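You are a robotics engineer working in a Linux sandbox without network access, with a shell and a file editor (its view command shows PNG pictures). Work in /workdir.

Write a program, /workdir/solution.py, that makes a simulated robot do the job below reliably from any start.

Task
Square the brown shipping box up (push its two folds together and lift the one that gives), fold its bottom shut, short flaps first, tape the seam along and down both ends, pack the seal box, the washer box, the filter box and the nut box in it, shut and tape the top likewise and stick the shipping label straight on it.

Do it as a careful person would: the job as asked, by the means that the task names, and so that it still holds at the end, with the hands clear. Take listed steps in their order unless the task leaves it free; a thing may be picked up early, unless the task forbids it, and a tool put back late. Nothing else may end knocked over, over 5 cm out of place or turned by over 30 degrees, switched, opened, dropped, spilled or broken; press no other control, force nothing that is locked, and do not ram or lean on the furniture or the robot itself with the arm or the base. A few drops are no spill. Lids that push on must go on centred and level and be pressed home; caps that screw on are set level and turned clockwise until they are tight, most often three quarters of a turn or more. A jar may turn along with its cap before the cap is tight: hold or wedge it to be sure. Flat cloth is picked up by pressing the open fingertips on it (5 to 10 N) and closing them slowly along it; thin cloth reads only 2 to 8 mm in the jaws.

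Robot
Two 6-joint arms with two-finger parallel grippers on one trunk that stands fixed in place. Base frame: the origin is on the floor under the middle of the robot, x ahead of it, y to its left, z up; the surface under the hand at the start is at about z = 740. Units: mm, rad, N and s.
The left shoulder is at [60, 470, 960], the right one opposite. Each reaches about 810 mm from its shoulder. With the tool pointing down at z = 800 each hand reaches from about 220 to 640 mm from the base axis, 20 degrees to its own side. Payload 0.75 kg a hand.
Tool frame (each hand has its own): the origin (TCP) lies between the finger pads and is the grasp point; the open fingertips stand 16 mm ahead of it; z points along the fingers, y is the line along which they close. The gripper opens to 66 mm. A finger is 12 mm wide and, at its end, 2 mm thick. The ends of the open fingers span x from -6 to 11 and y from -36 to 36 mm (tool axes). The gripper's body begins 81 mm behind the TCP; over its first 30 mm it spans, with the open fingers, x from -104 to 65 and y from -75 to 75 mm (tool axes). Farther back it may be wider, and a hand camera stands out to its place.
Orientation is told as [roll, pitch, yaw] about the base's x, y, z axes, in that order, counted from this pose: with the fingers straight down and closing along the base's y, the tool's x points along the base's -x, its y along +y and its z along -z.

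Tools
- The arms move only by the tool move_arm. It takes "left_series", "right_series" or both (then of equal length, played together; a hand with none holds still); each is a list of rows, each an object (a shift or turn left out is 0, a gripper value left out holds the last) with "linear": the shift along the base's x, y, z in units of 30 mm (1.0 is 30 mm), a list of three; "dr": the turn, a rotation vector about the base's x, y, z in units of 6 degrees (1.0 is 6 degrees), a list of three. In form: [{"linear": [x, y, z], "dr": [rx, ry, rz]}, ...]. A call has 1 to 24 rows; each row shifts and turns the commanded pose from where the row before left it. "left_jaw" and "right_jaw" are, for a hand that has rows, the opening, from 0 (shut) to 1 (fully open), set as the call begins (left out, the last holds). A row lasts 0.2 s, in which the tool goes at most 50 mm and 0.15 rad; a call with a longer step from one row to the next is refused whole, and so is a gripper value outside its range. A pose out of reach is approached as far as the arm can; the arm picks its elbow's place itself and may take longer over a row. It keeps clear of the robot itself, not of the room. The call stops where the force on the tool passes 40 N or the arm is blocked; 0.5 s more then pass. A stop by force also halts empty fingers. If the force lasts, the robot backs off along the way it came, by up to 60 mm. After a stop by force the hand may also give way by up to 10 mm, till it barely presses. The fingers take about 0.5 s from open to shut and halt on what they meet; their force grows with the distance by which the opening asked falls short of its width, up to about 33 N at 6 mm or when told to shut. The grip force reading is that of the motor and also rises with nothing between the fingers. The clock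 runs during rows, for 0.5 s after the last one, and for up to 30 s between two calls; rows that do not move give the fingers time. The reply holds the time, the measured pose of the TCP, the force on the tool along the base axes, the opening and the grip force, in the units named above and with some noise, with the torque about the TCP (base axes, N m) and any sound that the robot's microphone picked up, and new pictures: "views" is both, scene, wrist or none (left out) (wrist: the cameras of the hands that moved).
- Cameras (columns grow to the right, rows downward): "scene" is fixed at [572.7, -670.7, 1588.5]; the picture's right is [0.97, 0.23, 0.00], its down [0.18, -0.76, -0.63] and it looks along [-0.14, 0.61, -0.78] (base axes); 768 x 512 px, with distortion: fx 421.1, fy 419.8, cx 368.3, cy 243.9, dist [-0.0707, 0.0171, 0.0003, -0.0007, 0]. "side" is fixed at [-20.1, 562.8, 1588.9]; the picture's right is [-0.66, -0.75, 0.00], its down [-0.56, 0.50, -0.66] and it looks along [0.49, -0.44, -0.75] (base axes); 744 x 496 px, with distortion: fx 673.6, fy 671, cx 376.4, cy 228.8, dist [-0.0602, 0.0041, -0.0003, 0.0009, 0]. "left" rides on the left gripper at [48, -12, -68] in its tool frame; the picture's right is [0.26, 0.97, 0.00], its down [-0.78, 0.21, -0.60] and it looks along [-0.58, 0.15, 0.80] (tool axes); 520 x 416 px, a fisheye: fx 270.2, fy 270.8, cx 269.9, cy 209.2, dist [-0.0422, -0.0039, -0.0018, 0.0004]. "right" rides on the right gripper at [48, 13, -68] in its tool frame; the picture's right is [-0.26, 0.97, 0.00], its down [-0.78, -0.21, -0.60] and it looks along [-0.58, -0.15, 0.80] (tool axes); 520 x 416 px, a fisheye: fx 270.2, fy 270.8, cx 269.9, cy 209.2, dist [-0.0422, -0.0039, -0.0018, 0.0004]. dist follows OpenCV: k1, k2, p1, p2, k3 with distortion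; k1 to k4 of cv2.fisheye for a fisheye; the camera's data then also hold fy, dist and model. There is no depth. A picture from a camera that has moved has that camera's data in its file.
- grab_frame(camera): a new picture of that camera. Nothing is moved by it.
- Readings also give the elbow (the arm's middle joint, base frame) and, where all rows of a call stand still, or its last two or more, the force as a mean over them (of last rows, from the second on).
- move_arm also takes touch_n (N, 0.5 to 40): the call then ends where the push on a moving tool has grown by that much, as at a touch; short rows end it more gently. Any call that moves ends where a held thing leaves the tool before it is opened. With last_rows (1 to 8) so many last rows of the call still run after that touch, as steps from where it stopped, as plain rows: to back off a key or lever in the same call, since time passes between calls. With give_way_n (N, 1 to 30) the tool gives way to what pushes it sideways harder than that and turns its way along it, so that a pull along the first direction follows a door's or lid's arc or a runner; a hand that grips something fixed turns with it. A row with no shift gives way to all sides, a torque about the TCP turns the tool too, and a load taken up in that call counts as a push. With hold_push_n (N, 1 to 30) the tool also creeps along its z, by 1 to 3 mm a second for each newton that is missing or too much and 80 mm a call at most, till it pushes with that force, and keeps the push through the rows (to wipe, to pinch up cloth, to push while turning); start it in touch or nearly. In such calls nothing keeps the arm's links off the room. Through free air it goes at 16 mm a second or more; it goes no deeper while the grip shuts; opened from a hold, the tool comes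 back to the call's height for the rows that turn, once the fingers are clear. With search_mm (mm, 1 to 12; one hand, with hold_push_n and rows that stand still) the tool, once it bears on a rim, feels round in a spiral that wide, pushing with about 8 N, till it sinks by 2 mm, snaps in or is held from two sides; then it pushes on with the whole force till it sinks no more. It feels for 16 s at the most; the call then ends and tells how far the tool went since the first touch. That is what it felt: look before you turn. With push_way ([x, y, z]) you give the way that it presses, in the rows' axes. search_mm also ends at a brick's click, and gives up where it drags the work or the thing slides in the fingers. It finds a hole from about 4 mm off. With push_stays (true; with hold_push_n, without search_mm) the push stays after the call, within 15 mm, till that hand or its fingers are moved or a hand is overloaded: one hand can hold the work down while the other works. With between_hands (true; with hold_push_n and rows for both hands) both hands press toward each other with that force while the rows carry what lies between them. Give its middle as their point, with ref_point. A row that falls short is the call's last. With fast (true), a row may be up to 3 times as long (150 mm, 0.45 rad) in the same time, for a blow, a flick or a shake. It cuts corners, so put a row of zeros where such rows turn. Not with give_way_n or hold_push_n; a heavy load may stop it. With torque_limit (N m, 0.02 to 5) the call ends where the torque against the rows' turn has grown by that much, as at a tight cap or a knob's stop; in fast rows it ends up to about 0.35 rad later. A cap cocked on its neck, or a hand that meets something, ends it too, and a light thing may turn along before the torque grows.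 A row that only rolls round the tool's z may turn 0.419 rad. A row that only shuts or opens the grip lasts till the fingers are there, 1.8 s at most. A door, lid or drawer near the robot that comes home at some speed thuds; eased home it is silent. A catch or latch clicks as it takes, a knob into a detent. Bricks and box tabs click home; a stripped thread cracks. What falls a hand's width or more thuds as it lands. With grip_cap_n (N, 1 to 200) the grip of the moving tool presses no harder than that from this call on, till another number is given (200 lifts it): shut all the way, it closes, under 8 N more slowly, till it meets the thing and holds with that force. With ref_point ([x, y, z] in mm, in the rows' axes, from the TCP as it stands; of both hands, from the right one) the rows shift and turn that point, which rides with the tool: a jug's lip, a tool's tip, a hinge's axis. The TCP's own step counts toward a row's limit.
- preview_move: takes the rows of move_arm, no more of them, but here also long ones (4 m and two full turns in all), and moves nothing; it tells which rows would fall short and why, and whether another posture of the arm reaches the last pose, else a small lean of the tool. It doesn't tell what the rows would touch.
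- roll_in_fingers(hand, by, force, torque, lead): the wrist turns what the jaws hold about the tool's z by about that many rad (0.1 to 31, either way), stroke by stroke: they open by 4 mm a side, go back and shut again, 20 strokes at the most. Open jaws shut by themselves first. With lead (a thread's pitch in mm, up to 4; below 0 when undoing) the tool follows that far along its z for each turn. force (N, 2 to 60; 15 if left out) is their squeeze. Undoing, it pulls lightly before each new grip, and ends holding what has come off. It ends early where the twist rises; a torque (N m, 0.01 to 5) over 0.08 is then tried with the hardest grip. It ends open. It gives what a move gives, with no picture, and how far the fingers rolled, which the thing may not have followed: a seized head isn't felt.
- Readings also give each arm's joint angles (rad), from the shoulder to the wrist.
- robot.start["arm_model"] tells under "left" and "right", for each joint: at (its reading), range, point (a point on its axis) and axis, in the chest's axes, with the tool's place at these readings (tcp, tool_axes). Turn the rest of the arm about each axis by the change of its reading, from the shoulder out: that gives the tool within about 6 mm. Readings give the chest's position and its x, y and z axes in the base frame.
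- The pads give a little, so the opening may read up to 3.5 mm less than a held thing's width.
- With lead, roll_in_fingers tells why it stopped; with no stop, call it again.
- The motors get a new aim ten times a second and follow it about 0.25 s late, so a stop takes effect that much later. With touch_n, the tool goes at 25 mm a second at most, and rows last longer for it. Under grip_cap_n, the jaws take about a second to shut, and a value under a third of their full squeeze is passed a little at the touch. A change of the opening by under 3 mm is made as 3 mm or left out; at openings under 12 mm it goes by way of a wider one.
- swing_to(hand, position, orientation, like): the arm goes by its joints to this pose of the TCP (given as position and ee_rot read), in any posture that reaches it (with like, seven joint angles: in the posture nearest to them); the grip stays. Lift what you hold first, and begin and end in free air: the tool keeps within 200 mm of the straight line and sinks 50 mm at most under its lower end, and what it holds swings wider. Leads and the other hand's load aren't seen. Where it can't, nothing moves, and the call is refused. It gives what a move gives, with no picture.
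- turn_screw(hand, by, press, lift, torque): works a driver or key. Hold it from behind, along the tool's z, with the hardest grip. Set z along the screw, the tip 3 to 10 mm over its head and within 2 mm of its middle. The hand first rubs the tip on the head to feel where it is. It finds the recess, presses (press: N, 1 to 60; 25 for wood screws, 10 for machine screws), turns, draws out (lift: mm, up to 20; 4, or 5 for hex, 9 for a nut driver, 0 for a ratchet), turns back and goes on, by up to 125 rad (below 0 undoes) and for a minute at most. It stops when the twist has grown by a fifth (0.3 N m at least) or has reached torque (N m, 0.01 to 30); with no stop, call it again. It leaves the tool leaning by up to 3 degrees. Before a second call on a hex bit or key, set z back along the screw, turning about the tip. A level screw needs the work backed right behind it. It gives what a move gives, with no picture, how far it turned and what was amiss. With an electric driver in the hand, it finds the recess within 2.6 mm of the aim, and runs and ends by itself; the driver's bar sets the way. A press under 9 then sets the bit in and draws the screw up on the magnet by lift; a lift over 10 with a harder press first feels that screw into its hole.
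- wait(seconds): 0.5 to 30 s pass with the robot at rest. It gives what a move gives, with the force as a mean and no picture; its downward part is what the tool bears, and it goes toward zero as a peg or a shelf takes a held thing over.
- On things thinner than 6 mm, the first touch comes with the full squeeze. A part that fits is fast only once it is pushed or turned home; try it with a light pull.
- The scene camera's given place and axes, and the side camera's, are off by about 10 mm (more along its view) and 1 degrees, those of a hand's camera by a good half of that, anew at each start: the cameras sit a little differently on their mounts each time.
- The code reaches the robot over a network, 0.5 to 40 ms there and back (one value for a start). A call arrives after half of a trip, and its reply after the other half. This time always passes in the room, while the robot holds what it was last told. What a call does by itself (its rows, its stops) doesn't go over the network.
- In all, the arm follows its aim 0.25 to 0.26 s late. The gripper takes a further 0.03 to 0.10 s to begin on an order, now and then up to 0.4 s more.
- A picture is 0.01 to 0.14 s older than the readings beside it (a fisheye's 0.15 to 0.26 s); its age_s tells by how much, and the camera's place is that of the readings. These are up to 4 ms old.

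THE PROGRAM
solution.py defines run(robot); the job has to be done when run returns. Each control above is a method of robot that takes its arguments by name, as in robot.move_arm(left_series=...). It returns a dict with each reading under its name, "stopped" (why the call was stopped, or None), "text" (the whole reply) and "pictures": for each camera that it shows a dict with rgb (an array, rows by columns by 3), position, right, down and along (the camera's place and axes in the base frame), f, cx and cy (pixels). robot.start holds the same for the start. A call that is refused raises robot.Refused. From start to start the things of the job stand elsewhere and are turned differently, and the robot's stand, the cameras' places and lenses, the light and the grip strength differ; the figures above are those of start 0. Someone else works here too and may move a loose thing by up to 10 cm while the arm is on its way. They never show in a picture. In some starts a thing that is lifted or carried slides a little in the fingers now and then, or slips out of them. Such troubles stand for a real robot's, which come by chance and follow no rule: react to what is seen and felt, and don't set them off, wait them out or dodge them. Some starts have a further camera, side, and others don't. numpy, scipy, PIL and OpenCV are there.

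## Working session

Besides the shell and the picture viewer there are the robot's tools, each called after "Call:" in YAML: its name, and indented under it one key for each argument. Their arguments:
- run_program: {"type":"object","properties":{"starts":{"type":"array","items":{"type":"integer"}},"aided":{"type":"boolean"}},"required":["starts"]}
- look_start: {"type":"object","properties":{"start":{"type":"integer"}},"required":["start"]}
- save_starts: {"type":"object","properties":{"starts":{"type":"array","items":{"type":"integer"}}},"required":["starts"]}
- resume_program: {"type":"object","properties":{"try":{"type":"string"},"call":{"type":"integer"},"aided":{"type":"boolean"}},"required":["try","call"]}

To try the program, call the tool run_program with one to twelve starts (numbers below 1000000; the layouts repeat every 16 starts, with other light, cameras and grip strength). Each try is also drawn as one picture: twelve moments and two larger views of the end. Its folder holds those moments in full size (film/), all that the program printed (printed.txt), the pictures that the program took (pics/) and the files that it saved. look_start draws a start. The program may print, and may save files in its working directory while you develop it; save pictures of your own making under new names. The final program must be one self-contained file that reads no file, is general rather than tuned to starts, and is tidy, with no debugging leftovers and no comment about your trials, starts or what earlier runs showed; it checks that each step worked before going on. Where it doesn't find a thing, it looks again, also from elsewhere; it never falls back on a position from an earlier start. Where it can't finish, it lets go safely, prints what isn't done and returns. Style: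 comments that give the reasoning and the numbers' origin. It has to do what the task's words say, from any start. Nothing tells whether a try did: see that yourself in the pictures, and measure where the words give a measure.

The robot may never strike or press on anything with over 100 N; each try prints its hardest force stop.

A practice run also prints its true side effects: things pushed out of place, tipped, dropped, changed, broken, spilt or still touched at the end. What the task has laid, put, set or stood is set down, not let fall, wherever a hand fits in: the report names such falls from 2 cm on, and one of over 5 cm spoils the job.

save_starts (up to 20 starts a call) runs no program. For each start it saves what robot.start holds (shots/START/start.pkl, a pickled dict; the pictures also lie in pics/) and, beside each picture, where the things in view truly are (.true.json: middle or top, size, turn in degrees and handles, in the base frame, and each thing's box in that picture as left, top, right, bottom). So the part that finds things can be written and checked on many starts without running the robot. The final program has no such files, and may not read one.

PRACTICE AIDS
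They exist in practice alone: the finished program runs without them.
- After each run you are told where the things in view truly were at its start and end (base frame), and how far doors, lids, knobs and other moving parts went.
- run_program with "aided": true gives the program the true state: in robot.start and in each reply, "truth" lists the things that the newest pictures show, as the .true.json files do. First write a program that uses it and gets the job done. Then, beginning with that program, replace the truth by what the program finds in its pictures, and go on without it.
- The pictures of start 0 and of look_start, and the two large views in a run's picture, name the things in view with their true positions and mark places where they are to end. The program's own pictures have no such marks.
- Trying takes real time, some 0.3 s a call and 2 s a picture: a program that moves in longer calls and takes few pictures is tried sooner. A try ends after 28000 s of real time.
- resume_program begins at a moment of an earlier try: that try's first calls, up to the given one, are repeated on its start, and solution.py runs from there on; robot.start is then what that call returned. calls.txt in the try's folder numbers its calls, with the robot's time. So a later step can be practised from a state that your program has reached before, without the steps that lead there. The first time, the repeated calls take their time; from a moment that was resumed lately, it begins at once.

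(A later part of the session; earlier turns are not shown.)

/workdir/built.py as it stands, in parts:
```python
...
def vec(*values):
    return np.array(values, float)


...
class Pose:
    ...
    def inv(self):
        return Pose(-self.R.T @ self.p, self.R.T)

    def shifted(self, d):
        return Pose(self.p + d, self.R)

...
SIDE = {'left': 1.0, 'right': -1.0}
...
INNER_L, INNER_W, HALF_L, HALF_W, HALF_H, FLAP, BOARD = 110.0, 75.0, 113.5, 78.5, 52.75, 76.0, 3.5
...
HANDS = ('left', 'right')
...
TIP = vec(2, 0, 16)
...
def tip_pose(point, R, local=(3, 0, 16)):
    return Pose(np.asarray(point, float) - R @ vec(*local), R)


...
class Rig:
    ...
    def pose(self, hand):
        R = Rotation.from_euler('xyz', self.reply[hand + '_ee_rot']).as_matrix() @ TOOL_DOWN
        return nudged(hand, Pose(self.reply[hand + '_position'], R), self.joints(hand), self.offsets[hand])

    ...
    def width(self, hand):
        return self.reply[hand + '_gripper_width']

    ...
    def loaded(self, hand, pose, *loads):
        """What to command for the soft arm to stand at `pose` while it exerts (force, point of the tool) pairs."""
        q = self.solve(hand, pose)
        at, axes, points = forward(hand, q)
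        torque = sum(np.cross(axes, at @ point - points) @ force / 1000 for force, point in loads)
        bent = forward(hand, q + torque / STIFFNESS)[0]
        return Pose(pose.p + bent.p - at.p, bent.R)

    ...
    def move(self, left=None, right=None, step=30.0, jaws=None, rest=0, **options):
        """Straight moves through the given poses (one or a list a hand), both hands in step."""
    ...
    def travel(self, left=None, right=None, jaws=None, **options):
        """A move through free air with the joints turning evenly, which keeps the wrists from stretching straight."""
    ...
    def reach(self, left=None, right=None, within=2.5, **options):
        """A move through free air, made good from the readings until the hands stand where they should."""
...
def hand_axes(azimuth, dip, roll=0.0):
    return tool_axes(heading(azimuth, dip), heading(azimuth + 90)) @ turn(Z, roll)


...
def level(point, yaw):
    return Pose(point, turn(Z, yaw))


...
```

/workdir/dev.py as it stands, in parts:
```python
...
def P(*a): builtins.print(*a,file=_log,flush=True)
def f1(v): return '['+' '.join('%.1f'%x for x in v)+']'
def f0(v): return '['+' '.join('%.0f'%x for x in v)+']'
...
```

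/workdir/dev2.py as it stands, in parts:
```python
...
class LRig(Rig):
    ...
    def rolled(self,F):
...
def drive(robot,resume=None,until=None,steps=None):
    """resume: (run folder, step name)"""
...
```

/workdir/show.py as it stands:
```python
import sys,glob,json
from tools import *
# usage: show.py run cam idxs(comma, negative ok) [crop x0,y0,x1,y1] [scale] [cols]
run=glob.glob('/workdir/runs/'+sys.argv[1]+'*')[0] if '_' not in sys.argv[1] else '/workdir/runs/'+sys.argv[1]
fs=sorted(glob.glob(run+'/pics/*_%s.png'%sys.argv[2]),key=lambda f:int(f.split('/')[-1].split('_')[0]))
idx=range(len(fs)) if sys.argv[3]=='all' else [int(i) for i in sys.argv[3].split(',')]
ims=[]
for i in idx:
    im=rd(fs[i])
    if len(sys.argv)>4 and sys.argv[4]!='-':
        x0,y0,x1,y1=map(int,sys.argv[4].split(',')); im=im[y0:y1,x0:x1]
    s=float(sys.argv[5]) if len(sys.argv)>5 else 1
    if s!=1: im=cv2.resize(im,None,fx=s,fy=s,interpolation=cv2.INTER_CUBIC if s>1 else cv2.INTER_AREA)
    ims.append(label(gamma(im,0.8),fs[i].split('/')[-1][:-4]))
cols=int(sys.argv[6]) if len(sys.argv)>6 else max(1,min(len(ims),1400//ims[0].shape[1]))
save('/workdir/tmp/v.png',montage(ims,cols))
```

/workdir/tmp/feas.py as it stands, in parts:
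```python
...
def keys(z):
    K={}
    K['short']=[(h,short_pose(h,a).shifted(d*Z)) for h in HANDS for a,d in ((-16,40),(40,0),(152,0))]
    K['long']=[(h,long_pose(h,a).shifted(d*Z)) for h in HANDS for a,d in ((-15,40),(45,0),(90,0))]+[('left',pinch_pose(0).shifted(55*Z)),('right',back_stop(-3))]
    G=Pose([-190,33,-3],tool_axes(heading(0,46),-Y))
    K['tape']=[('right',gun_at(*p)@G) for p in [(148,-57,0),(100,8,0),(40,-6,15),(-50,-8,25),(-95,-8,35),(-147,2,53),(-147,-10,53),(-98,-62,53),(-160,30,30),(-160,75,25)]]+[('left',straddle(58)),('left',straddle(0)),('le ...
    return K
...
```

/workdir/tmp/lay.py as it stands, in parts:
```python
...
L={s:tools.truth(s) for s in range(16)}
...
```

```bash
cd /workdir && cat > solution.py <<'E'
import sys,os
sys.path.insert(0,'/workdir')
from dev2 import *
from main import *
def test(job):
    rig=job.rig; start=job.box.top.shifted(-HALF_H*Z); across=start.R[:,1]; first=True
    for ld,lr,rd,rr,pv,F in ((26,130,12,250,14,11),(34,125,12,250,14,11),(26,130,17,255,14,11),(34,125,17,255,30,9),(34,90,17,270,14,11),(26,130,12,250,30,9)):
        def pp(h,gap=0):
            R=hand_axes(-84,ld,lr) if h=='left' else hand_axes(102,rd,rr)
            return tip_pose(vec(0,SIDE[h]*(HALF_W+1+gap),-pv),R,TIP)
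        if first:
            rig.travel(left=(start@pp('left',50)).shifted(120*Z),right=(start@pp('right',60)).shifted(170*Z),jaws={h:0 for h in HANDS}); first=False
        rig.move(**{h:(start@pp(h,30)).shifted(10*Z) for h in HANDS})
        rig.reach(**{h:start@pp(h,6) for h in HANDS},within=2)
        P('trial',ld,lr,rd,rr,pv,F)
        for z in (0,12,30,0):
            f=start.shifted(z*Z)
            rig.move(**{h:rig.loaded(h,f@pp(h),(-SIDE[h]*F*across,TIP)) for h in HANDS},step=6)
            P('  ',z,*[f1(start.inv()@(rig.pose(h)@TIP)) for h in HANDS],rig.rolled(start))
        rig.robot.grab_frame(camera='scene')
        rig.move(**{h:start@pp(h,20) for h in HANDS},step=6)
def run(robot):
    drive(robot,('074_start15','turn_over'),'end',steps=[('turn_over',test)])
E
```

```text
(no output)
```

Call:
resume_program:
  try: "074_start15"
  call: 364
  aided: true

```text
start 15: the program ran to its end; ended at 639 s after 67 calls; force stops 0; side effects: none; picture: runs/079_start15/film.png
truly, at the start (base frame, mm): brown shipping box middle [489.0, -34.0, 742.0], turned -106.0 degrees; seal box middle [621.0, 311.0, 764.0], turned -173.0 degrees; brown shipping box inside top [446.0, -22.0, 818.0], turned -106.0 degrees; washer box middle [629.0, 211.0, 766.0], turned -178.0 degrees; filter box middle [491.0, 300.0, 763.0], turned -176.0 degrees; nut box middle [499.0, 200.0, 765.0], turned -172.0 degrees; shipping label middle [486.0, -560.0, 821.0], turned -93.0 degrees; wiping cloth middle [474.0, 590.0, 766.0], its own corners [[575.0, 555.0, 742.0], [476.0, 585.0, 741.0], [346.0, 660.0, 741.0], [471.0, 551.0, 781.0]], 17% lying open; brown shipping box back bottom flap middle [363.0, -154.0, 751.0], turned to 0.0 degrees (shut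 90.0, open 0.0); brown shipping box right bottom flap middle [357.0, -189.0, 744.0], turned to -0.0 degrees (shut 90.0, open 0.0); brown shipping box back wall middle [448.0, -178.0, 751.0], turned to 178.0 degrees (shut 90.0, open 0.0); brown shipping box front bottom flap middle [404.0, -10.0, 742.0], turned to 0.0 degrees (shut 90.0, open 0.0); brown shipping box right wall middle [439.0, -212.0, 744.0], turned to 2.0 degrees (shut 90.0, open 0.0); brown shipping box left bottom flap middle [417.0, 23.0, 748.0], turned to 0.0 degrees (shut 90.0, open 0.0); brown shipping box left wall middle [499.0, 0.0, 748.0], turned to 2.0 degrees (shut 90.0, open 0.0); brown shipping box back top flap middle [534.0, -203.0, 751.0], turned to 0.0 degrees (shut 90.0, open 0.0)
truly, at the end (base frame, mm): brown shipping box middle [345.0, -94.0, 866.0], turned -35.0 degrees; seal box middle [621.0, 311.0, 764.0], turned -173.0 degrees; brown shipping box inside top [389.0, -32.0, 911.0], turned -35.0 degrees; washer box middle [629.0, 211.0, 766.0], turned -178.0 degrees; filter box middle [491.0, 300.0, 763.0], turned -176.0 degrees; nut box middle [499.0, 200.0, 765.0], turned -172.0 degrees; shipping label middle [486.0, -560.0, 821.0], turned -93.0 degrees; brown shipping box back wall middle [438.0, 28.0, 866.0], turned to 92.3 degrees (shut 90.0, open 0.0); brown shipping box front top flap middle [346.0, -94.0, 778.0], turned to 0.6 degrees (shut 90.0, open 0.0); brown shipping box back top flap middle [438.0, 28.0, 778.0], turned to 0.7 degrees (shut 90.0, open 0.0); brown shipping box front bottom flap middle [367.0, -63.0, 917.0], turned to 90.1 degrees (shut 90.0, open 0.0); brown shipping box back bottom flap middle [416.0, -3.0, 917.0], turned to 89.9 degrees (shut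 90.0, open 0.0); brown shipping box right bottom flap middle [453.0, -74.0, 913.0], turned to 89.8 degrees (shut 90.0, open 0.0); brown shipping box left bottom flap middle [330.0, 8.0, 913.0], turned to 89.8 degrees (shut 90.0, open 0.0); brown shipping box right wall middle [483.0, -97.0, 866.0], turned to 87.7 degrees (shut 90.0, open 0.0); brown shipping box left wall middle [300.0, 31.0, 866.0], turned to 87.7 degrees (shut 90.0, open 0.0)
truly, parts that move: brown shipping box back bottom flap turns from 90 (shut) to 0 (open) degrees: 0 at the start, 0 to 90.3 on the way, 89.9 at the end; brown shipping box right bottom flap turns from 90 (shut) to 0 (open) degrees: -0 at the start, -0 to 90 on the way, 89.8 at the end; brown shipping box back wall turns from 90 (shut) to 0 (open) degrees: 178 at the start, 92.3 to 178 on the way, 92.3 at the end; brown shipping box front bottom flap turns from 90 (shut) to 0 (open) degrees: 0 at the start, 0 to 90.3 on the way, 90.1 at the end; brown shipping box right wall turns from 90 (shut) to 0 (open) degrees: 2 at the start, 2 to 87.7 on the way, 87.7 at the end; brown shipping box left bottom flap turns from 90 (shut) to 0 (open) degrees: 0 at the start, 0 to 90 on the way, 89.8 at the end; brown shipping box left wall turns from 90 (shut) to 0 (open) degrees: 2 at the start, 2 to 87.7 on the way, 87.7 at the end; brown shipping box back top flap turns from 90 (shut) to 0 (open) degrees: 0 at the start, 0 to 1.6 on the way, 0.7 at the end
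```

```bash
cd /workdir && cat runs/079_start15/log.txt | cut -c1-250
```

```text
=== turn_over t551 n1
trial 26 130 12 250 14 11
   0 [3.8 79.1 -9.9] [4.1 -79.5 -12.4] roll 0 ctr [1 -74 3] F [-5 12 0] [-1 -19 3]
   12 [1.7 78.6 -2.1] [4.2 -80.0 -4.7] roll 0 ctr [1 -75 10] F [2 11 -5] [2 -7 -9]
   30 [1.8 78.8 16.5] [3.9 -80.2 13.4] roll 0 ctr [1 -75 28] F [6 12 -4] [2 -5 -9]
   0 [2.4 78.7 -9.2] [3.8 -80.3 -12.7] roll -1 ctr [1 -75 2] F [-6 13 3] [0 -19 8]
trial 34 125 12 250 14 11
   0 [2.6 80.4 -12.9] [1.8 -78.7 -10.4] roll 0 ctr [2 -74 2] F [-10 11 2] [-2 -20 5]
   12 [2.9 80.2 -5.2] [2.1 -78.9 -1.9] roll 0 ctr [2 -74 11] F [1 12 -6] [2 -6 -8]
   30 [2.9 80.3 13.0] [1.9 -78.9 16.0] roll 1 ctr [1 -73 29] F [1 12 -5] [2 -6 -9]
   0 [1.5 80.7 -11.8] [1.9 -78.1 -10.5] roll 0 ctr [1 -73 2] F [1 14 4] [-1 -19 8]
trial 26 130 17 255 14 11
   0 [-0.7 79.8 -14.2] [5.6 -78.5 -9.3] roll 0 ctr [2 -73 5] F [7 14 -4] [-1 -19 4]
   12 [-3.0 79.6 -5.8] [3.8 -79.3 -3.8] roll -0 ctr [1 -74 11] F [3 12 -5] [2 -6 -9]
   30 [-3.3 79.3 11.8] [4.0 -79.5 14.7] roll 0 ctr [1 -74 29] F [-0 12 -6] [3 -5 -8]
   0 [-0.2 79.4 -9.9] [4.8 -79.2 -12.3] roll 0 ctr [2 -75 2] F [-3 13 4] [0 -20 7]
trial 34 125 17 255 30 9
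   0 [3.0 79.4 -26.0] [3.0 -80.2 -30.0] roll 0 ctr [-1 -76 2] F [-11 9 3] [1 -14 -5]
   12 [2.8 79.5 -19.2] [1.0 -80.2 -18.5] roll 0 ctr [-3 -73 14] F [4 8 -6] [2 -3 -9]
   30 [2.4 79.8 -2.7] [1.1 -80.3 -1.0] roll 10 ctr [-8 -73 29] F [0 8 -5] [2 -3 -8]
   0 [2.9 79.3 -25.7] [0.7 -80.3 -29.1] roll 0 ctr [-3 -74 3] F [1 10 3] [-1 -14 6]
trial 34 90 17 270 14 11
   0 [-0.3 77.2 -13.5] [5.9 -79.8 -13.7] roll -1 ctr [-0 -76 3] F [-0 13 -2] [0 -16 -2]
   12 [-1.2 77.1 -4.9] [5.5 -79.8 -2.7] roll 1 ctr [-1 -76 14] F [-1 10 -6] [3 -4 -8]
   30 [2.1 77.1 17.2] [4.2 -80.2 14.5] roll 1 ctr [-3 -77 30] F [0 10 -6] [3 -3 -8]
   0 [1.9 79.8 -7.2] [3.5 -77.0 -4.3] roll 0 ctr [-1 -73 2] F [0 13 4] [-2 -20 12]
trial 26 130 12 250 30 9
   0 [0.6 79.1 -32.2] [2.3 -79.7 -29.0] roll 0 ctr [1 -74 3] F [1 10 -2] [-1 -15 -5]
   12 [0.4 78.9 -22.3] [1.0 -80.2 -18.3] roll -0 ctr [-0 -73 13] F [7 9 -6] [2 -4 -8]
   30 [-0.2 79.1 -5.4] [0.8 -80.2 -0.1] roll 1 ctr [-2 -72 31] F [5 9 -6] [2 -3 -8]
   0 [4.5 79.2 -25.3] [0.0 -79.5 -27.2] roll 0 ctr [-2 -74 4] F [-9 8 4] [-1 -12 5]
=== end t639 n67
```

```bash
cd /workdir && cat > solution.py <<'E'
import sys,os
sys.path.insert(0,'/workdir')
os.environ['FILM']='1'
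from dev2 import *
from main import *
def run(robot):
    drive(robot,('074_start15','turn_over'),'end',steps=[('turn_over',roll_over)])
E
sed -n 1,60p src/turning.py
```

```text
from taping import *

PACKING_SPOT = vec(385, 25)
# By the panels' areas the centre of weight lies 11 mm from the middle, towards the open end. Held there, the box turns
# with the fingertips, whose friction bears the weight's moment up to a lever of about 15 mm.
PIVOT = 14.0


def pivot_pose(hand, share, gap=0.0):
    """Shut fingertips on a long wall, rolled by a share of half a turn (axes of the box's middle). The left hand's
    lean and roll keep its camera mount above the small boxes."""
    R = hand_axes(-84, 34, 125 + 188 * share) if hand == 'left' else hand_axes(102, 17, 255 - 185 * share)
    return tip_pose(vec(0, SIDE[hand] * (HALF_W + 1 + gap), -PIVOT), R, TIP)


def roll_over(job):
    """Both hands pinch the box between their fingertips, lift it and roll it end over end."""
    rig, start = job.rig, job.box.top.shifted(-HALF_H * Z)
    end = level([*PACKING_SPOT, TABLE + HALF_H + 2 * PIVOT - 3], SPOT_YAW)
    trim = {h: np.zeros(3) for h in HANDS}

    def on_the_way(share):
        # The corners sweep 165 mm round the pivot, and stay clear of the table and the instruction board.
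        frame = start.towards(end, share)
        frame.p[2] = start.p[2] + np.interp(share, [0, 0.2, 0.7, 1], [35, 65, 60, 0])
        return frame.shifted(-25 * np.sin(np.pi * share) * X), share

    def carry(frames, step):
        frame, share = frames[-1]
        across = frame.R[:, 1]
        rig.move(**{h: [rig.loaded(h, f @ pivot_pose(h, s), (-SIDE[h] * 11 * across, TIP)).shifted(trim[h]) for f, s in frames]
                    for h in HANDS}, step=step)
        lag = {h: frame @ pivot_pose(h, share) @ TIP - rig.pose(h) @ TIP for h in HANDS}
        rig.note('s %.2f' % share, frame.R.T @ lag['left'], frame.R.T @ lag['right'], rig.rolled(frame))
        if (lag['left'] - lag['right']) @ across > 25:
            raise Snag('the box is not between the fingertips')
        for h in HANDS:
            trim[h] += 0.6 * (lag[h] + across * ((sum(lag.values()) / 2 - lag[h]) @ across))

    rig.travel(left=(start @ pivot_pose('left', 0, 50)).shifted(120 * Z),
               right=(start @ pivot_pose('right', 0, 60)).shifted(170 * Z), jaws={h: 0 for h in HANDS})
    rig.move(**{h: (start @ pivot_pose(h, 0, 30)).shifted(10 * Z) for h in HANDS})
    rig.reach(**{h: start @ pivot_pose(h, 0, 6) for h in HANDS}, within=2)
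    carry([(start, 0)], 6)
    for first, last in ((0, 0), (0, 0.25), (0.25, 0.5), (0.5, 0.75), (0.75, 1)):
        carry([on_the_way(s) for s in np.linspace(first, last, 5)[1:]], 12)
    carry([(end, 1)], 6)
    rig.move(**{h: (end @ pivot_pose(h, 1, 20)).shifted(10 * Z) for h in HANDS}, step=6)
    rig.move(**{h: (end @ pivot_pose(h, 1, 50)).shifted(70 * Z) for h in HANDS})


def turn_over(job):
    """Either way up the box has the same outline; the tape tells which side is on top."""
    rig, taped_top, corner = job.rig, job.box.top.p[2], job.box.corner
    for _ in range(3):
        place = level([*PACKING_SPOT, 0], SPOT_YAW)
        try:
            roll_over(job)
        except Snag:
            withdraw(rig, taped_top + 60)
```

Call:
resume_program:
  try: "074_start15"
  call: 364
  aided: true

```text
start 15: the program ran to its end; ended at 578 s after 18 calls; force stops 0; side effects: ct carton is still touched; ct carton back bottom is still touched; picture: runs/080_start15/film.png
truly, at the start (base frame, mm): brown shipping box middle [489.0, -34.0, 742.0], turned -106.0 degrees; seal box middle [621.0, 311.0, 764.0], turned -173.0 degrees; brown shipping box inside top [446.0, -22.0, 818.0], turned -106.0 degrees; washer box middle [629.0, 211.0, 766.0], turned -178.0 degrees; filter box middle [491.0, 300.0, 763.0], turned -176.0 degrees; nut box middle [499.0, 200.0, 765.0], turned -172.0 degrees; shipping label middle [486.0, -560.0, 821.0], turned -93.0 degrees; wiping cloth middle [474.0, 590.0, 766.0], its own corners [[575.0, 555.0, 742.0], [476.0, 585.0, 741.0], [346.0, 660.0, 741.0], [471.0, 551.0, 781.0]], 17% lying open; brown shipping box back bottom flap middle [363.0, -154.0, 751.0], turned to 0.0 degrees (shut 90.0, open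 0.0); brown shipping box right bottom flap middle [357.0, -189.0, 744.0], turned to -0.0 degrees (shut 90.0, open 0.0); brown shipping box back wall middle [448.0, -178.0, 751.0], turned to 178.0 degrees (shut 90.0, open 0.0); brown shipping box front bottom flap middle [404.0, -10.0, 742.0], turned to 0.0 degrees (shut 90.0, open 0.0); brown shipping box right wall middle [439.0, -212.0, 744.0], turned to 2.0 degrees (shut 90.0, open 0.0); brown shipping box left bottom flap middle [417.0, 23.0, 748.0], turned to 0.0 degrees (shut 90.0, open 0.0); brown shipping box left wall middle [499.0, 0.0, 748.0], turned to 2.0 degrees (shut 90.0, open 0.0); brown shipping box back top flap middle [534.0, -203.0, 751.0], turned to 0.0 degrees (shut 90.0, open 0.0)
truly, at the end (base frame, mm): brown shipping box middle [350.0, -57.0, 866.0], turned -33.0 degrees; seal box middle [621.0, 311.0, 764.0], turned -173.0 degrees; brown shipping box inside top [392.0, 8.0, 910.0], turned -33.0 degrees; washer box middle [629.0, 211.0, 766.0], turned -178.0 degrees; filter box middle [491.0, 300.0, 763.0], turned -176.0 degrees; nut box middle [499.0, 200.0, 765.0], turned -172.0 degrees; shipping label middle [486.0, -560.0, 821.0], turned -93.0 degrees; brown shipping box back bottom flap middle [417.0, 38.0, 916.0], turned to 90.2 degrees (shut 90.0, open 0.0); brown shipping box front bottom flap middle [371.0, -24.0, 917.0], turned to 90.2 degrees (shut 90.0, open 0.0); brown shipping box back wall middle [438.0, 69.0, 865.0], turned to 92.3 degrees (shut 90.0, open 0.0); brown shipping box left bottom flap middle [331.0, 45.0, 913.0], turned to 89.9 degrees (shut 90.0, open 0.0); brown shipping box right bottom flap middle [457.0, -32.0, 913.0], turned to 89.9 degrees (shut 90.0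, open 0.0); brown shipping box left wall middle [300.0, 67.0, 866.0], turned to 87.7 degrees (shut 90.0, open 0.0); brown shipping box front top flap middle [349.0, -59.0, 778.0], turned to -2.0 degrees (shut 90.0, open 0.0); brown shipping box back top flap middle [433.0, 63.0, 777.0], turned to 11.1 degrees (shut 90.0, open 0.0); brown shipping box right wall middle [488.0, -54.0, 866.0], turned to 87.7 degrees (shut 90.0, open 0.0)
truly, parts that move: brown shipping box back bottom flap turns from 90 (shut) to 0 (open) degrees: 0 at the start, 0 to 90.3 on the way, 90.2 at the end; brown shipping box right bottom flap turns from 90 (shut) to 0 (open) degrees: -0 at the start, -0 to 90 on the way, 89.9 at the end; brown shipping box back wall turns from 90 (shut) to 0 (open) degrees: 178 at the start, 92.3 to 178 on the way, 92.3 at the end; brown shipping box front bottom flap turns from 90 (shut) to 0 (open) degrees: 0 at the start, 0 to 90.3 on the way, 90.2 at the end; brown shipping box right wall turns from 90 (shut) to 0 (open) degrees: 2 at the start, 2 to 87.7 on the way, 87.7 at the end; brown shipping box left bottom flap turns from 90 (shut) to 0 (open) degrees: 0 at the start, 0 to 90 on the way, 89.9 at the end; brown shipping box left wall turns from 90 (shut) to 0 (open) degrees: 2 at the start, 2 to 87.7 on the way, 87.7 at the end; brown shipping box back top flap turns from 90 (shut) to 0 (open) degrees: 0 at the start, 0 to 11.1 on the way, 11.1 at the end
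```

```bash
cd /workdir && cat runs/080_start15/log.txt | cut -c1-250;  ./py show.py 080_start15 scene all 260,80,520,300 1.7 3
```

```text
=== turn_over t551 n1
s 0.00 [-3.0 0.1 -2.7] [-3.5 0.2 -0.9] roll 0 ctr [-1 -74 2] F [6 13 -1] [-1 -18 0]
s 0.00 [0.5 1.0 0.8] [-2.5 1.4 2.3] roll 1 ctr [-1 -76 -7] F [1 11 -5] [3 -5 -9]
s 0.25 [-1.7 4.0 -5.4] [-0.5 0.1 0.0] roll -0 ctr [18 -75 -63] F [12 9 -2] [3 -3 -6]
s 0.50 [-1.6 8.3 -10.8] [-3.3 -5.3 -4.4] roll 0 ctr [22 -70 -60] F [8 3 0] [1 -9 1]
s 0.75 [8.0 33.5 -18.3] [0.4 -7.8 -6.6] roll 0 ctr [20 -68 -48] F [-5 3 14] [0 -9 5]
Traceback (most recent call last):
  File "/workdir/dev2.py", line 88, in drive
    s(job)
    ~^^^^^
  File "/workdir/src/turning.py", line 46, in roll_over
    carry([on_the_way(s) for s in np.linspace(first, last, 5)[1:]], 12)
    ~~~~~^^^^^^^^^^^^^^^^^^^^^^^^^^^^^^^^^^^^^^^^^^^^^^^^^^^^^^^^^^^^^^
  File "/workdir/src/turning.py", line 36, in carry
    raise Snag('the box is not between the fingertips')
motion.Snag: the box is not between the fingertips
```

View /workdir/tmp/v.png

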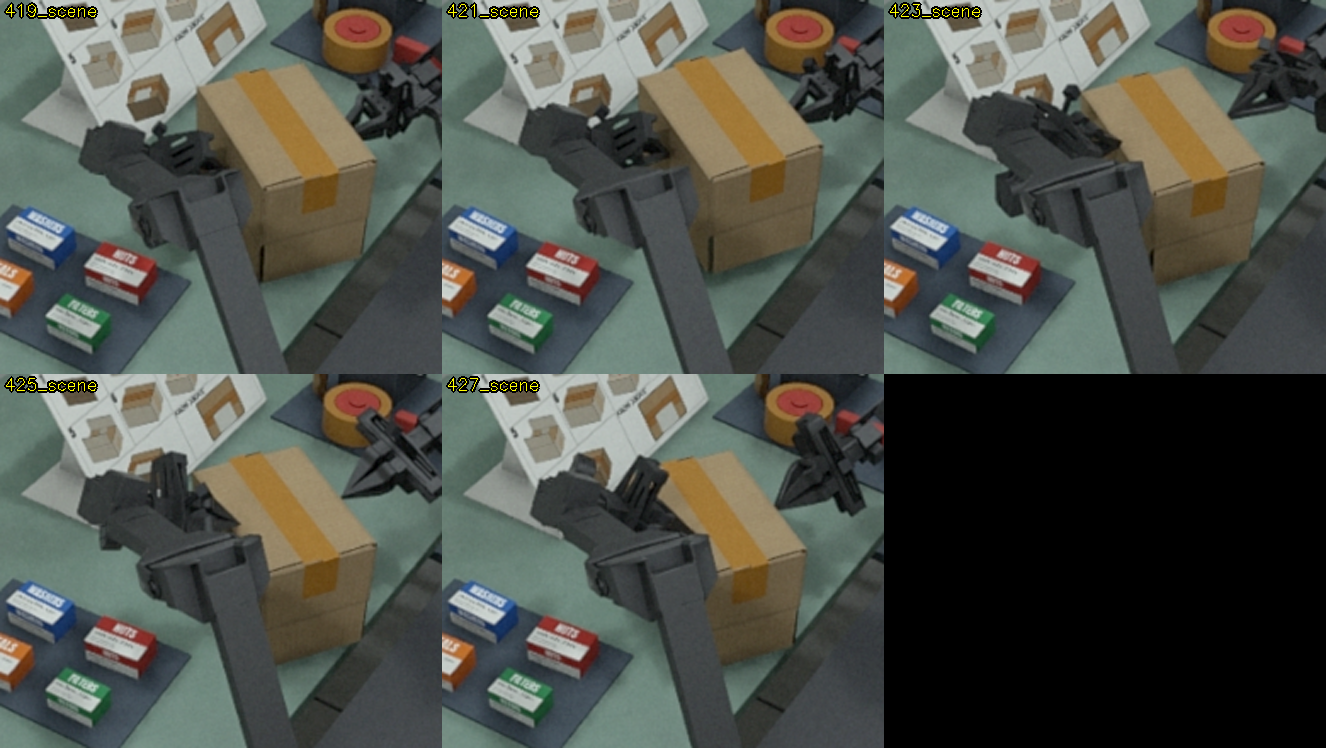

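```bash
cd /workdir && cat > solution.py <<'E'
import sys,os
sys.path.insert(0,'/workdir')
from dev2 import *
from main import *
def test(job):
    rig=job.rig; start=job.box.top.shifted(-HALF_H*Z); across=start.R[:,1]; first=True
    for ld,lr,rd,rr,pv,F in ((34,125,17,255,14,11),(34,125,17,255,14,11),(26,130,12,250,14,9),(34,125,17,255,14,8),(34,125,17,255,14,14)):
        def pp(h,gap=0):
            R=hand_axes(-84,ld,lr) if h=='left' else hand_axes(102,rd,rr)
            return tip_pose(vec(0,SIDE[h]*(HALF_W+1+gap),-pv),R,TIP)
        if first:
            rig.travel(left=(start@pp('left',50)).shifted(120*Z),right=(start@pp('right',60)).shifted(170*Z),jaws={h:0 for h in HANDS}); first=False
        rig.move(**{h:(start@pp(h,30)).shifted(10*Z) for h in HANDS})
        rig.reach(**{h:start@pp(h,6) for h in HANDS},within=2)
        P('trial',ld,lr,rd,rr,pv,F)
        for z in (0,20,35,50,50,50,0):
            f=start.shifted(z*Z)
            rig.move(**{h:rig.loaded(h,f@pp(h),(-SIDE[h]*F*across,TIP)) for h in HANDS},step=6 if z==0 else 12)
            P('  ',z,'t%.1f'%rig.reply['t'],*[f0(start.inv()@(rig.pose(h)@TIP)) for h in HANDS],rig.rolled(start),'w %.1f %.1f'%(rig.width('left'),rig.width('right')))
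        rig.move(**{h:start@pp(h,20) for h in HANDS},step=6)
def run(robot):
    drive(robot,('074_start15','turn_over'),'end',steps=[('turn_over',test)])
E
```

```text
(no output)
```

Call:
resume_program:
  try: "074_start15"
  call: 364
  aided: true

```text
start 15: the program ran to its end; ended at 634 s after 64 calls; force stops 0; side effects: none; picture: runs/081_start15/film.png
truly, at the start (base frame, mm): brown shipping box middle [489.0, -34.0, 742.0], turned -106.0 degrees; seal box middle [621.0, 311.0, 764.0], turned -173.0 degrees; brown shipping box inside top [446.0, -22.0, 818.0], turned -106.0 degrees; washer box middle [629.0, 211.0, 766.0], turned -178.0 degrees; filter box middle [491.0, 300.0, 763.0], turned -176.0 degrees; nut box middle [499.0, 200.0, 765.0], turned -172.0 degrees; shipping label middle [486.0, -560.0, 821.0], turned -93.0 degrees; wiping cloth middle [474.0, 590.0, 766.0], its own corners [[575.0, 555.0, 742.0], [476.0, 585.0, 741.0], [346.0, 660.0, 741.0], [471.0, 551.0, 781.0]], 17% lying open; brown shipping box back bottom flap middle [363.0, -154.0, 751.0], turned to 0.0 degrees (shut 90.0, open 0.0); brown shipping box right bottom flap middle [357.0, -189.0, 744.0], turned to -0.0 degrees (shut 90.0, open 0.0); brown shipping box back wall middle [448.0, -178.0, 751.0], turned to 178.0 degrees (shut 90.0, open 0.0); brown shipping box front bottom flap middle [404.0, -10.0, 742.0], turned to 0.0 degrees (shut 90.0, open 0.0); brown shipping box right wall middle [439.0, -212.0, 744.0], turned to 2.0 degrees (shut 90.0, open 0.0); brown shipping box left bottom flap middle [417.0, 23.0, 748.0], turned to 0.0 degrees (shut 90.0, open 0.0); brown shipping box left wall middle [499.0, 0.0, 748.0], turned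 to 2.0 degrees (shut 90.0, open 0.0); brown shipping box back top flap middle [534.0, -203.0, 751.0], turned to 0.0 degrees (shut 90.0, open 0.0)
truly, at the end (base frame, mm): brown shipping box middle [349.0, -96.0, 866.0], turned -32.0 degrees; seal box middle [621.0, 311.0, 764.0], turned -173.0 degrees; brown shipping box inside top [390.0, -31.0, 911.0], turned -32.0 degrees; washer box middle [629.0, 211.0, 766.0], turned -178.0 degrees; filter box middle [491.0, 300.0, 763.0], turned -176.0 degrees; nut box middle [499.0, 200.0, 765.0], turned -172.0 degrees; shipping label middle [486.0, -560.0, 821.0], turned -93.0 degrees; brown shipping box back wall middle [436.0, 31.0, 866.0], turned to 92.3 degrees (shut 90.0, open 0.0); brown shipping box front top flap middle [349.0, -95.0, 778.0], turned to 1.3 degrees (shut 90.0, open 0.0); brown shipping box front bottom flap middle [369.0, -64.0, 917.0], turned to 90.1 degrees (shut 90.0, open 0.0); brown shipping box back top flap middle [435.0, 30.0, 778.0], turned to 0.7 degrees (shut 90.0, open 0.0); brown shipping box back bottom flap middle [415.0, -2.0, 917.0], turned to 89.9 degrees (shut 90.0, open 0.0); brown shipping box left bottom flap middle [329.0, 5.0, 913.0], turned to 89.8 degrees (shut 90.0, open 0.0); brown shipping box right bottom flap middle [455.0, -71.0, 913.0], turned to 89.8 degrees (shut 90.0, open 0.0); brown shipping box right wall middle [487.0, -92.0, 866.0], turned to 87.7 degrees (shut 90.0, open 0.0); brown shipping box left wall middle [298.0, 27.0, 866.0], turned to 87.7 degrees (shut 90.0, open 0.0)
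truly, parts that move: brown shipping box back bottom flap turns from 90 (shut) to 0 (open) degrees: 0 at the start, 0 to 90.3 on the way, 89.9 at the end; brown shipping box right bottom flap turns from 90 (shut) to 0 (open) degrees: -0 at the start, -0 to 90 on the way, 89.8 at the end; brown shipping box back wall turns from 90 (shut) to 0 (open) degrees: 178 at the start, 92.3 to 178 on the way, 92.3 at the end; brown shipping box front bottom flap turns from 90 (shut) to 0 (open) degrees: 0 at the start, 0 to 90.3 on the way, 90.1 at the end; brown shipping box right wall turns from 90 (shut) to 0 (open) degrees: 2 at the start, 2 to 87.7 on the way, 87.7 at the end; brown shipping box left bottom flap turns from 90 (shut) to 0 (open) degrees: 0 at the start, 0 to 90 on the way, 89.8 at the end; brown shipping box left wall turns from 90 (shut) to 0 (open) degrees: 2 at the start, 2 to 87.7 on the way, 87.7 at the end; brown shipping box back top flap turns from 90 (shut) to 0 (open) degrees: 0 at the start, 0 to 3.4 on the way, 0.7 at the end
```

```bash
cd /workdir && cat runs/081_start15/log.txt | cut -c1-250
```

```text
=== turn_over t551 n1
trial 34 125 17 255 14 11
   0 t566.1 [2 79 -11] [3 -80 -13] roll 0 ctr [1 -75 2] F [-4 12 -2] [-0 -17 -3] w 0.0 0.0
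   20 t567.0 [3 79 10] [3 -81 5] roll -1 ctr [1 -75 21] F [1 11 -5] [1 -4 -8] w 0.0 0.0
   35 t568.0 [4 78 26] [2 -81 19] roll 0 ctr [0 -76 32] F [-1 12 -3] [2 -6 -9] w 0.0 0.0
   50 t568.9 [4 78 41] [2 -81 33] roll 1 ctr [1 -75 13] F [1 10 -4] [2 -5 -8] w 0.0 0.0
   50 t569.6 [4 78 41] [2 -82 34] roll 0 ctr [2 -76 3] F [1 11 -5] [1 -6 -6] w 0.0 0.0
   50 t570.3 [4 78 41] [2 -82 34] roll -0 ctr [3 -76 3] F [-0 10 -5] [2 -6 -8] w 0.0 0.0
   0 t572.6 [4 84 -6] [3 -75 -1] roll -0 ctr [3 -69 2] F [3 13 4] [-1 -18 10] w 0.0 0.0
trial 34 125 17 255 14 11
   0 t580.0 [4 79 -11] [2 -80 -14] roll 0 ctr [3 -74 2] F [-6 10 2] [-1 -19 4] w 0.0 0.0
   20 t581.0 [4 79 8] [0 -81 4] roll -0 ctr [1 -75 20] F [1 11 -5] [2 -5 -9] w 0.0 0.0
   35 t581.9 [4 79 23] [-1 -81 19] roll 0 ctr [1 -74 35] F [3 10 -4] [2 -5 -8] w 0.0 0.0
   50 t582.8 [5 79 38] [-1 -81 33] roll 1 ctr [-0 -75 27] F [0 11 -4] [2 -5 -7] w 0.0 0.0
   50 t583.5 [4 79 38] [-1 -81 33] roll 0 ctr [-0 -75 2] F [2 11 -3] [1 -6 -7] w 0.0 0.0
   50 t584.2 [4 79 38] [-1 -81 33] roll 0 ctr [-0 -75 3] F [3 9 -4] [2 -6 -6] w 0.0 0.0
   0 t586.6 [4 85 -10] [-1 -74 -1] roll 0 ctr [1 -69 2] F [-4 11 1] [-1 -17 10] w 0.0 0.0
trial 26 130 12 250 14 9
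   0 t593.6 [1 80 -14] [1 -79 -13] roll 0 ctr [2 -74 2] F [-5 10 3] [-1 -16 5] w 0.0 0.0
   20 t594.5 [-1 80 -1] [-2 -79 5] roll 0 ctr [-1 -73 21] F [6 9 -5] [1 -4 -8] w 0.0 0.0
   35 t595.4 [-0 81 15] [-1 -79 21] roll 0 ctr [-1 -72 36] F [0 9 -5] [2 -3 -7] w 0.0 0.0
   50 t596.3 [2 80 32] [-2 -79 35] roll 1 ctr [-1 -73 50] F [0 8 -5] [1 -4 -8] w 0.0 0.0
   50 t597.1 [2 80 33] [-2 -79 35] roll 1 ctr [-1 -73 50] F [1 8 -5] [2 -2 -8] w 0.0 0.0
   50 t597.8 [2 80 33] [-2 -79 35] roll 1 ctr [-1 -73 50] F [1 8 -5] [2 -4 -8] w 0.0 0.0
   0 t600.1 [0 80 -14] [-1 -79 -12] roll 0 ctr [-1 -73 3] F [-7 9 4] [-0 -14 5] w 0.0 0.0
trial 34 125 17 255 14 8
   0 t608.4 [2 82 -13] [2 -78 -9] roll 0 ctr [-2 -72 2] F [2 10 -3] [-1 -17 10] w 0.0 0.0
   20 t609.4 [4 80 9] [-1 -80 4] roll -0 ctr [-2 -74 3] F [1 7 -4] [1 -2 -8] w 0.0 0.0
   35 t610.3 [4 80 23] [-1 -80 18] roll -0 ctr [-2 -74 2] F [-0 8 -4] [2 -2 -7] w 0.0 0.0
   50 t611.2 [4 79 39] [-1 -80 33] roll 0 ctr [-3 -74 2] F [1 8 -5] [2 -2 -6] w 0.0 0.0
   50 t611.9 [4 79 40] [-1 -80 33] roll 0 ctr [-3 -74 2] F [0 7 -5] [2 -2 -6] w 0.0 0.0
   50 t612.6 [5 80 40] [-1 -80 33] roll 0 ctr [-3 -74 2] F [2 9 -4] [2 -3 -6] w 0.0 0.0
   0 t615.0 [3 84 -8] [0 -76 -7] roll -0 ctr [-2 -70 2] F [2 10 3] [-1 -14 10] w 0.0 0.0
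trial 34 125 17 255 14 14
   0 t623.8 [4 82 -11] [5 -77 -11] roll 0 ctr [-1 -72 4] F [-0 16 -3] [-2 -23 3] w 0.0 0.0
   20 t624.8 [5 82 9] [5 -78 4] roll 1 ctr [-1 -72 18] F [-1 14 -5] [2 -8 -9] w 0.0 0.0
   35 t625.7 [5 82 24] [5 -77 19] roll 0 ctr [1 -72 15] F [1 13 -5] [3 -8 -9] w 0.0 0.0
   50 t626.6 [6 82 39] [5 -77 33] roll -0 ctr [1 -72 29] F [-0 13 -4] [2 -9 -8] w 0.0 0.0
   50 t627.3 [6 82 40] [5 -77 33] roll -0 ctr [3 -72 2] F [1 14 -5] [2 -9 -7] w 0.0 0.0
   50 t628.0 [6 82 40] [5 -77 33] roll -0 ctr [3 -72 3] F [1 14 -3] [2 -9 -8] w 0.0 0.0
   0 t630.4 [7 89 -7] [5 -70 2] roll 1 ctr [1 -64 2] F [0 16 4] [-0 -20 12] w 0.0 0.0
=== end t634 n64
```

```bash
cd /workdir && cat > solution.py <<'E'
import sys,os
sys.path.insert(0,'/workdir')
from dev2 import *
from main import *
def test(job):
    rig=job.rig; start=job.box.top.shifted(-HALF_H*Z); across=start.R[:,1]; first=True
    for ld,lr,rd,rr,pv,F,full in ((26,130,17,255,14,11,0),(34,125,12,250,14,11,0),(30,130,12,250,14,11,0),(34,90,12,250,14,11,0),(26,90,12,250,14,11,0),(26,130,12,250,14,11,1),(26,130,12,250,21,11,1),(20,130,12,250,21,11,1)):
        def pp(h,gap=0,s=0):
            R=hand_axes(-84,ld,lr+185*s) if h=='left' else hand_axes(102,rd,rr-180*s)
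            return tip_pose(vec(0,SIDE[h]*(HALF_W+1+gap),-pv),R,TIP)
        if first:
            rig.travel(left=(start@pp('left',50)).shifted(120*Z),right=(start@pp('right',60)).shifted(170*Z),jaws={h:0 for h in HANDS}); first=False
        rig.move(**{h:(start@pp(h,30)).shifted(10*Z) for h in HANDS})
        rig.reach(**{h:start@pp(h,6) for h in HANDS},within=2)
        out=[]
        for z,s in ([(0,0),(35,0),(65,0)]+[(65,s) for s in (.25,.5,.75,1,.5,0)] if full else [(0,0),(25,0),(45,0),(45,0),(45,0),(45,0),(45,0)])+[(0,0)]:
            f=start.shifted(z*Z)
            rig.move(**{h:rig.loaded(h,f@pp(h,0,s),(-SIDE[h]*F*across,TIP)) for h in HANDS},step=6 if z==0 else 12)
            out.append(rig.rolled(f).split(' F')[0].replace('roll ','').replace(' ctr ',''))
        P('trial',ld,lr,rd,rr,pv,F,' '.join(out))
        rig.move(**{h:start@pp(h,20) for h in HANDS},step=6)
def run(robot):
    drive(robot,('074_start15','turn_over'),'end',steps=[('turn_over',test)])
E
```

```text
(no output)
```

Call:
resume_program:
  try: "074_start15"
  call: 364
  aided: true

```text
start 15: the program ran to its end; ended at 736 s after 107 calls; force stops 0; side effects: none; picture: runs/082_start15/film.png
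truly, at the start (base frame, mm): brown shipping box middle [489.0, -34.0, 742.0], turned -106.0 degrees; seal box middle [621.0, 311.0, 764.0], turned -173.0 degrees; brown shipping box inside top [446.0, -22.0, 818.0], turned -106.0 degrees; washer box middle [629.0, 211.0, 766.0], turned -178.0 degrees; filter box middle [491.0, 300.0, 763.0], turned -176.0 degrees; nut box middle [499.0, 200.0, 765.0], turned -172.0 degrees; shipping label middle [486.0, -560.0, 821.0], turned -93.0 degrees; wiping cloth middle [474.0, 590.0, 766.0], its own corners [[575.0, 555.0, 742.0], [476.0, 585.0, 741.0], [346.0, 660.0, 741.0], [471.0, 551.0, 781.0]], 17% lying open; brown shipping box back bottom flap middle [363.0, -154.0, 751.0], turned to 0.0 degrees (shut 90.0, open 0.0); brown shipping box right bottom flap middle [357.0, -189.0, 744.0], turned to -0.0 degrees (shut 90.0, open 0.0); brown shipping box back wall middle [448.0, -178.0, 751.0], turned to 178.0 degrees (shut 90.0, open 0.0); brown shipping box front bottom flap middle [404.0, -10.0, 742.0], turned to 0.0 degrees (shut 90.0, open 0.0); brown shipping box right wall middle [439.0, -212.0, 744.0], turned to 2.0 degrees (shut 90.0, open 0.0); brown shipping box left bottom flap middle [417.0, 23.0, 748.0], turned to 0.0 degrees (shut 90.0, open 0.0); brown shipping box left wall middle [499.0, 0.0, 748.0], turned to 2.0 degrees (shut 90.0, open 0.0); brown shipping box back top flap middle [534.0, -203.0, 751.0], turned to 0.0 degrees (shut 90.0, open 0.0)
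truly, at the end (base frame, mm): brown shipping box middle [345.0, -96.0, 792.0], turned 156.0 degrees; seal box middle [621.0, 311.0, 764.0], turned -173.0 degrees; washer box middle [629.0, 211.0, 766.0], turned -178.0 degrees; filter box middle [491.0, 300.0, 763.0], turned -176.0 degrees; nut box middle [499.0, 200.0, 765.0], turned -172.0 degrees; shipping label middle [486.0, -560.0, 821.0], turned -93.0 degrees; brown shipping box front top flap middle [344.0, -98.0, 881.0], turned to -0.3 degrees (shut 90.0, open 0.0); brown shipping box back top flap middle [402.0, 45.0, 883.0], turned to 0.5 degrees (shut 90.0, open 0.0); brown shipping box back wall middle [402.0, 46.0, 794.0], turned to 92.4 degrees (shut 90.0, open 0.0); brown shipping box front bottom flap middle [361.0, -61.0, 742.0], turned to 89.9 degrees (shut 90.0, open 0.0); brown shipping box back bottom flap middle [387.0, 12.0, 743.0], turned to 89.3 degrees (shut 90.0, open 0.0); brown shipping box left top flap middle [475.0, -71.0, 878.0], turned to 0.6 degrees (shut 90.0, open 0.0); brown shipping box left wall middle [476.0, -71.0, 793.0], turned to 87.6 degrees (shut 90.0, open 0.0); brown shipping box right top flap middle [271.0, 19.0, 878.0], turned to 0.1 degrees (shut 90.0, open 0.0); brown shipping box left bottom flap middle [441.0, -56.0, 746.0], turned to 89.7 degrees (shut 90.0, open 0.0); brown shipping box right wall middle [271.0, 21.0, 793.0], turned to 87.6 degrees (shut 90.0, open 0.0)
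truly, parts that move: brown shipping box back bottom flap turns from 90 (shut) to 0 (open) degrees: 0 at the start, 0 to 90.3 on the way, 89.3 at the end; brown shipping box right bottom flap turns from 90 (shut) to 0 (open) degrees: -0 at the start, -0 to 90 on the way, 89.7 at the end; brown shipping box back wall turns from 90 (shut) to 0 (open) degrees: 178 at the start, 92.3 to 178 on the way, 92.4 at the end; brown shipping box front bottom flap turns from 90 (shut) to 0 (open) degrees: 0 at the start, 0 to 90.3 on the way, 89.9 at the end; brown shipping box right wall turns from 90 (shut) to 0 (open) degrees: 2 at the start, 2 to 87.7 on the way, 87.6 at the end; brown shipping box left bottom flap turns from 90 (shut) to 0 (open) degrees: 0 at the start, 0 to 90 on the way, 89.7 at the end; brown shipping box left wall turns from 90 (shut) to 0 (open) degrees: 2 at the start, 2 to 87.7 on the way, 87.6 at the end; brown shipping box back top flap turns from 90 (shut) to 0 (open) degrees: 0 at the start, 0 to 2.1 on the way, 0.5 at the end
```

```bash
cd /workdir && cat runs/082_start15/log.txt | cut -c1-250
```

```text
=== turn_over t551 n1
trial 26 130 17 255 14 11 0[2 -74 2] -0[2 -74 -1] 1[0 -74 -2] 0[0 -74 -2] 1[-1 -74 -2] 1[-1 -74 -2] 1[-1 -74 -2] 0[1 -69 2]
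trial 34 125 12 250 14 11 -0[0 -72 2] -0[-1 -74 -7] 0[-1 -75 -8] 0[-1 -75 -8] 0[-1 -75 -8] 0[-1 -75 -8] 0[-1 -75 -8] 0[-2 -72 2]
trial 30 130 12 250 14 11 -0[-0 -75 2] -0[0 -74 1] 0[-2 -74 -0] 0[-2 -74 -0] 0[-2 -74 -0] 0[-2 -74 -0] 0[-2 -74 -0] 0[-4 -74 2]
trial 34 90 12 250 14 11 0[-1 -74 3] 1[-1 -73 1] 1[-1 -73 -0] 1[-1 -73 -0] 1[-1 -73 -0] 1[-1 -73 -0] 1[-1 -73 -0] 0[-2 -74 2]
trial 26 90 12 250 14 11 0[0 -76 2] 0[2 -75 1] 1[2 -74 -0] 1[1 -74 -0] 1[1 -74 -0] 0[1 -74 -0] 1[-0 -75 -0] 0[-2 -75 3]
trial 26 130 12 250 14 11 -1[-3 -74 2] -0[-5 -72 -0] 1[-6 -73 -2] 43[-15 -75 -14] 86[-14 -76 -30] 129[-1 -75 -39] 172[20 -73 -33] 84[-11 -75 -20] -3[-0 -73 4] 0[-2 -74 3]
trial 26 130 12 250 21 11 -1[-4 -75 2] 0[-3 -74 -0] 1[-3 -74 -1] 74[-19 -77 -30] 144[3 -76 -47] -174[20 -74 -43] -131[32 -72 -23] 141[4 -76 -39] 63[-12 -75 -22] 90[-7 -70 -10]
trial 20 130 12 250 21 11 90[-8 -74 -10] 91[-8 -74 -13] 89[-8 -74 -13] 148[-15 -75 -32] -143[8 -76 -40] -100[19 -75 -36] -59[27 -72 -17] -146[9 -75 -35] 127[-9 -74 -26] 139[-16 -70 -14]
=== end t736 n107
```

```bash
cd /workdir && cat tmp/lay.py; ./py - <<'E'
from tmp.lay import *
print(list(L[0].keys())[:30]); print(L[0]['nut box'])
E
```

```text
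from dev2 import *
from labelling import *
import tools
L={s:tools.truth(s) for s in range(16)}
def gunof(s):
    g=L[s].get('red tape gun')
    return g and Pose(g['centre'],turn(Z,g['yaw']))@Pose([141.5,-50.5,0])
if __name__=='__main__':
  print(sorted({k for T in L.values() for k in T if 'flap' not in k and 'wall' not in k}))
  for s,T in L.items():
    K=gunof(s); b=T['brown shipping box']
    it=[T[k]['centre'] for k in T if k in('seal box','washer box','filter box','nut box')]
    print(s,'gun',K and (f0(K.p),round(azimuth_of(K.R[:,0]))),'box',f0(b['centre']),b['yaw']+90,'items ymin %.0f xmax %.0f'%(min(i[1] for i in it),max(i[0] for i in it)),[f0(T[k]['centre']) for k in T if k=='shipping label'])
['brown shipping box', 'seal box', 'brown shipping box inside', 'washer box', 'filter box', 'nut box', 'shipping label', 'order board', 'brown shipping box back bottom flap', 'brown shipping box back wall', 'brown shipping box front bottom flap', 'brown shipping box right wall', 'brown shipping box left bottom flap', 'brown shipping box left wall', 'brown shipping box back top flap', 'brown shipping box left top flap']
{'name': 'nut box', 'centre': [604.0, 377.0, 765.0], 'size': [80.0, 52.0, 38.0], 'yaw': -43.0, 'tilt': 0, 'foot_top_z': [746.0, 784.0], 'box': [170, 269, 220, 327]}
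```

```bash
cd /workdir && ./py - <<'E'
from tmp.lay import *
def itemclear(W,s):
    o=[]
    for k in('seal box','washer box','filter box','nut box'):
        t=L[s].get(k)
        if not t: continue
        q=np.abs(level(t['centre'],t['yaw']).inv()@W)-vec(*t['size'])/2
        o.append((np.linalg.norm(np.maximum(q,0),axis=1)+np.minimum(q.max(1),0)).min())
    return min(o)
for spot in ((385,25),(385,10),(385,-5)):
  for az,dip,r in ((-84,26,315),(-84,28,315),(-90,26,315),(-84,26,305),(-78,26,315)):
    end = level([*spot, TABLE + HALF_H + 2 * 13 - 3], SPOT_YAW)
    p=end@tip_pose(vec(0,HALF_W+1,-13),hand_axes(az,dip,r),TIP)
    W=np.vstack([p@HULL,p.shifted(end.R@vec(0,20,10))@HULL])
    print(spot,az,dip,r,sorted(int(itemclear(W,s)) for s in L)[:6])
for dip,r in ((12,70),(12,75),(14,70),(14,80),(12,85),(12,60)):
    p=end@tip_pose(vec(0,-HALF_W-1,-13),hand_axes(102,dip,r),TIP); W=p@HULL; print(dip,r,W[:,2].min()-740,HULL[W[:,2].argmin()],f0(W[W[:,2].argmin()]))
E
```

```text
(385, 25) -84 26 315 [2, 6, 12, 24, 24, 32]
(385, 25) -84 28 315 [6, 10, 16, 26, 27, 35]
(385, 25) -90 26 315 [0, 6, 17, 21, 32, 32]
(385, 25) -84 26 305 [-3, 7, 8, 20, 23, 33]
(385, 25) -78 26 315 [2, 12, 12, 19, 24, 34]
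(385, 10) -84 26 315 [6, 7, 20, 27, 34, 39]
(385, 10) -84 28 315 [10, 10, 24, 30, 36, 42]
(385, 10) -90 26 315 [1, 6, 24, 30, 41, 43]
(385, 10) -84 26 305 [0, 8, 12, 32, 32, 39]
(385, 10) -78 26 315 [2, 13, 16, 27, 33, 42]
(385, -5) -84 26 315 [7, 8, 29, 37, 44, 50]
(385, -5) -84 28 315 [11, 12, 33, 39, 46, 52]
(385, -5) -90 26 315 [2, 12, 36, 40, 51, 56]
(385, -5) -84 26 305 [6, 8, 19, 41, 44, 48]
(385, -5) -78 26 315 [9, 13, 22, 37, 43, 50]
12 70 7.958746538908372 [ 20. -75. -81.] [313 -180 748]
12 75 7.499143695119983 [ 20. -75. -81.] [307 -177 747]
14 70 11.859451525397844 [ 20. -75. -81.] [313 -181 752]
14 80 11.516995802841734 [ 20. -75. -81.] [300 -177 752]
12 85 8.301003722300948 [ 20. -75. -81.] [294 -173 748]
12 60 10.581555286247863 [ 20. -75. -81.] [326 -184 751]
```

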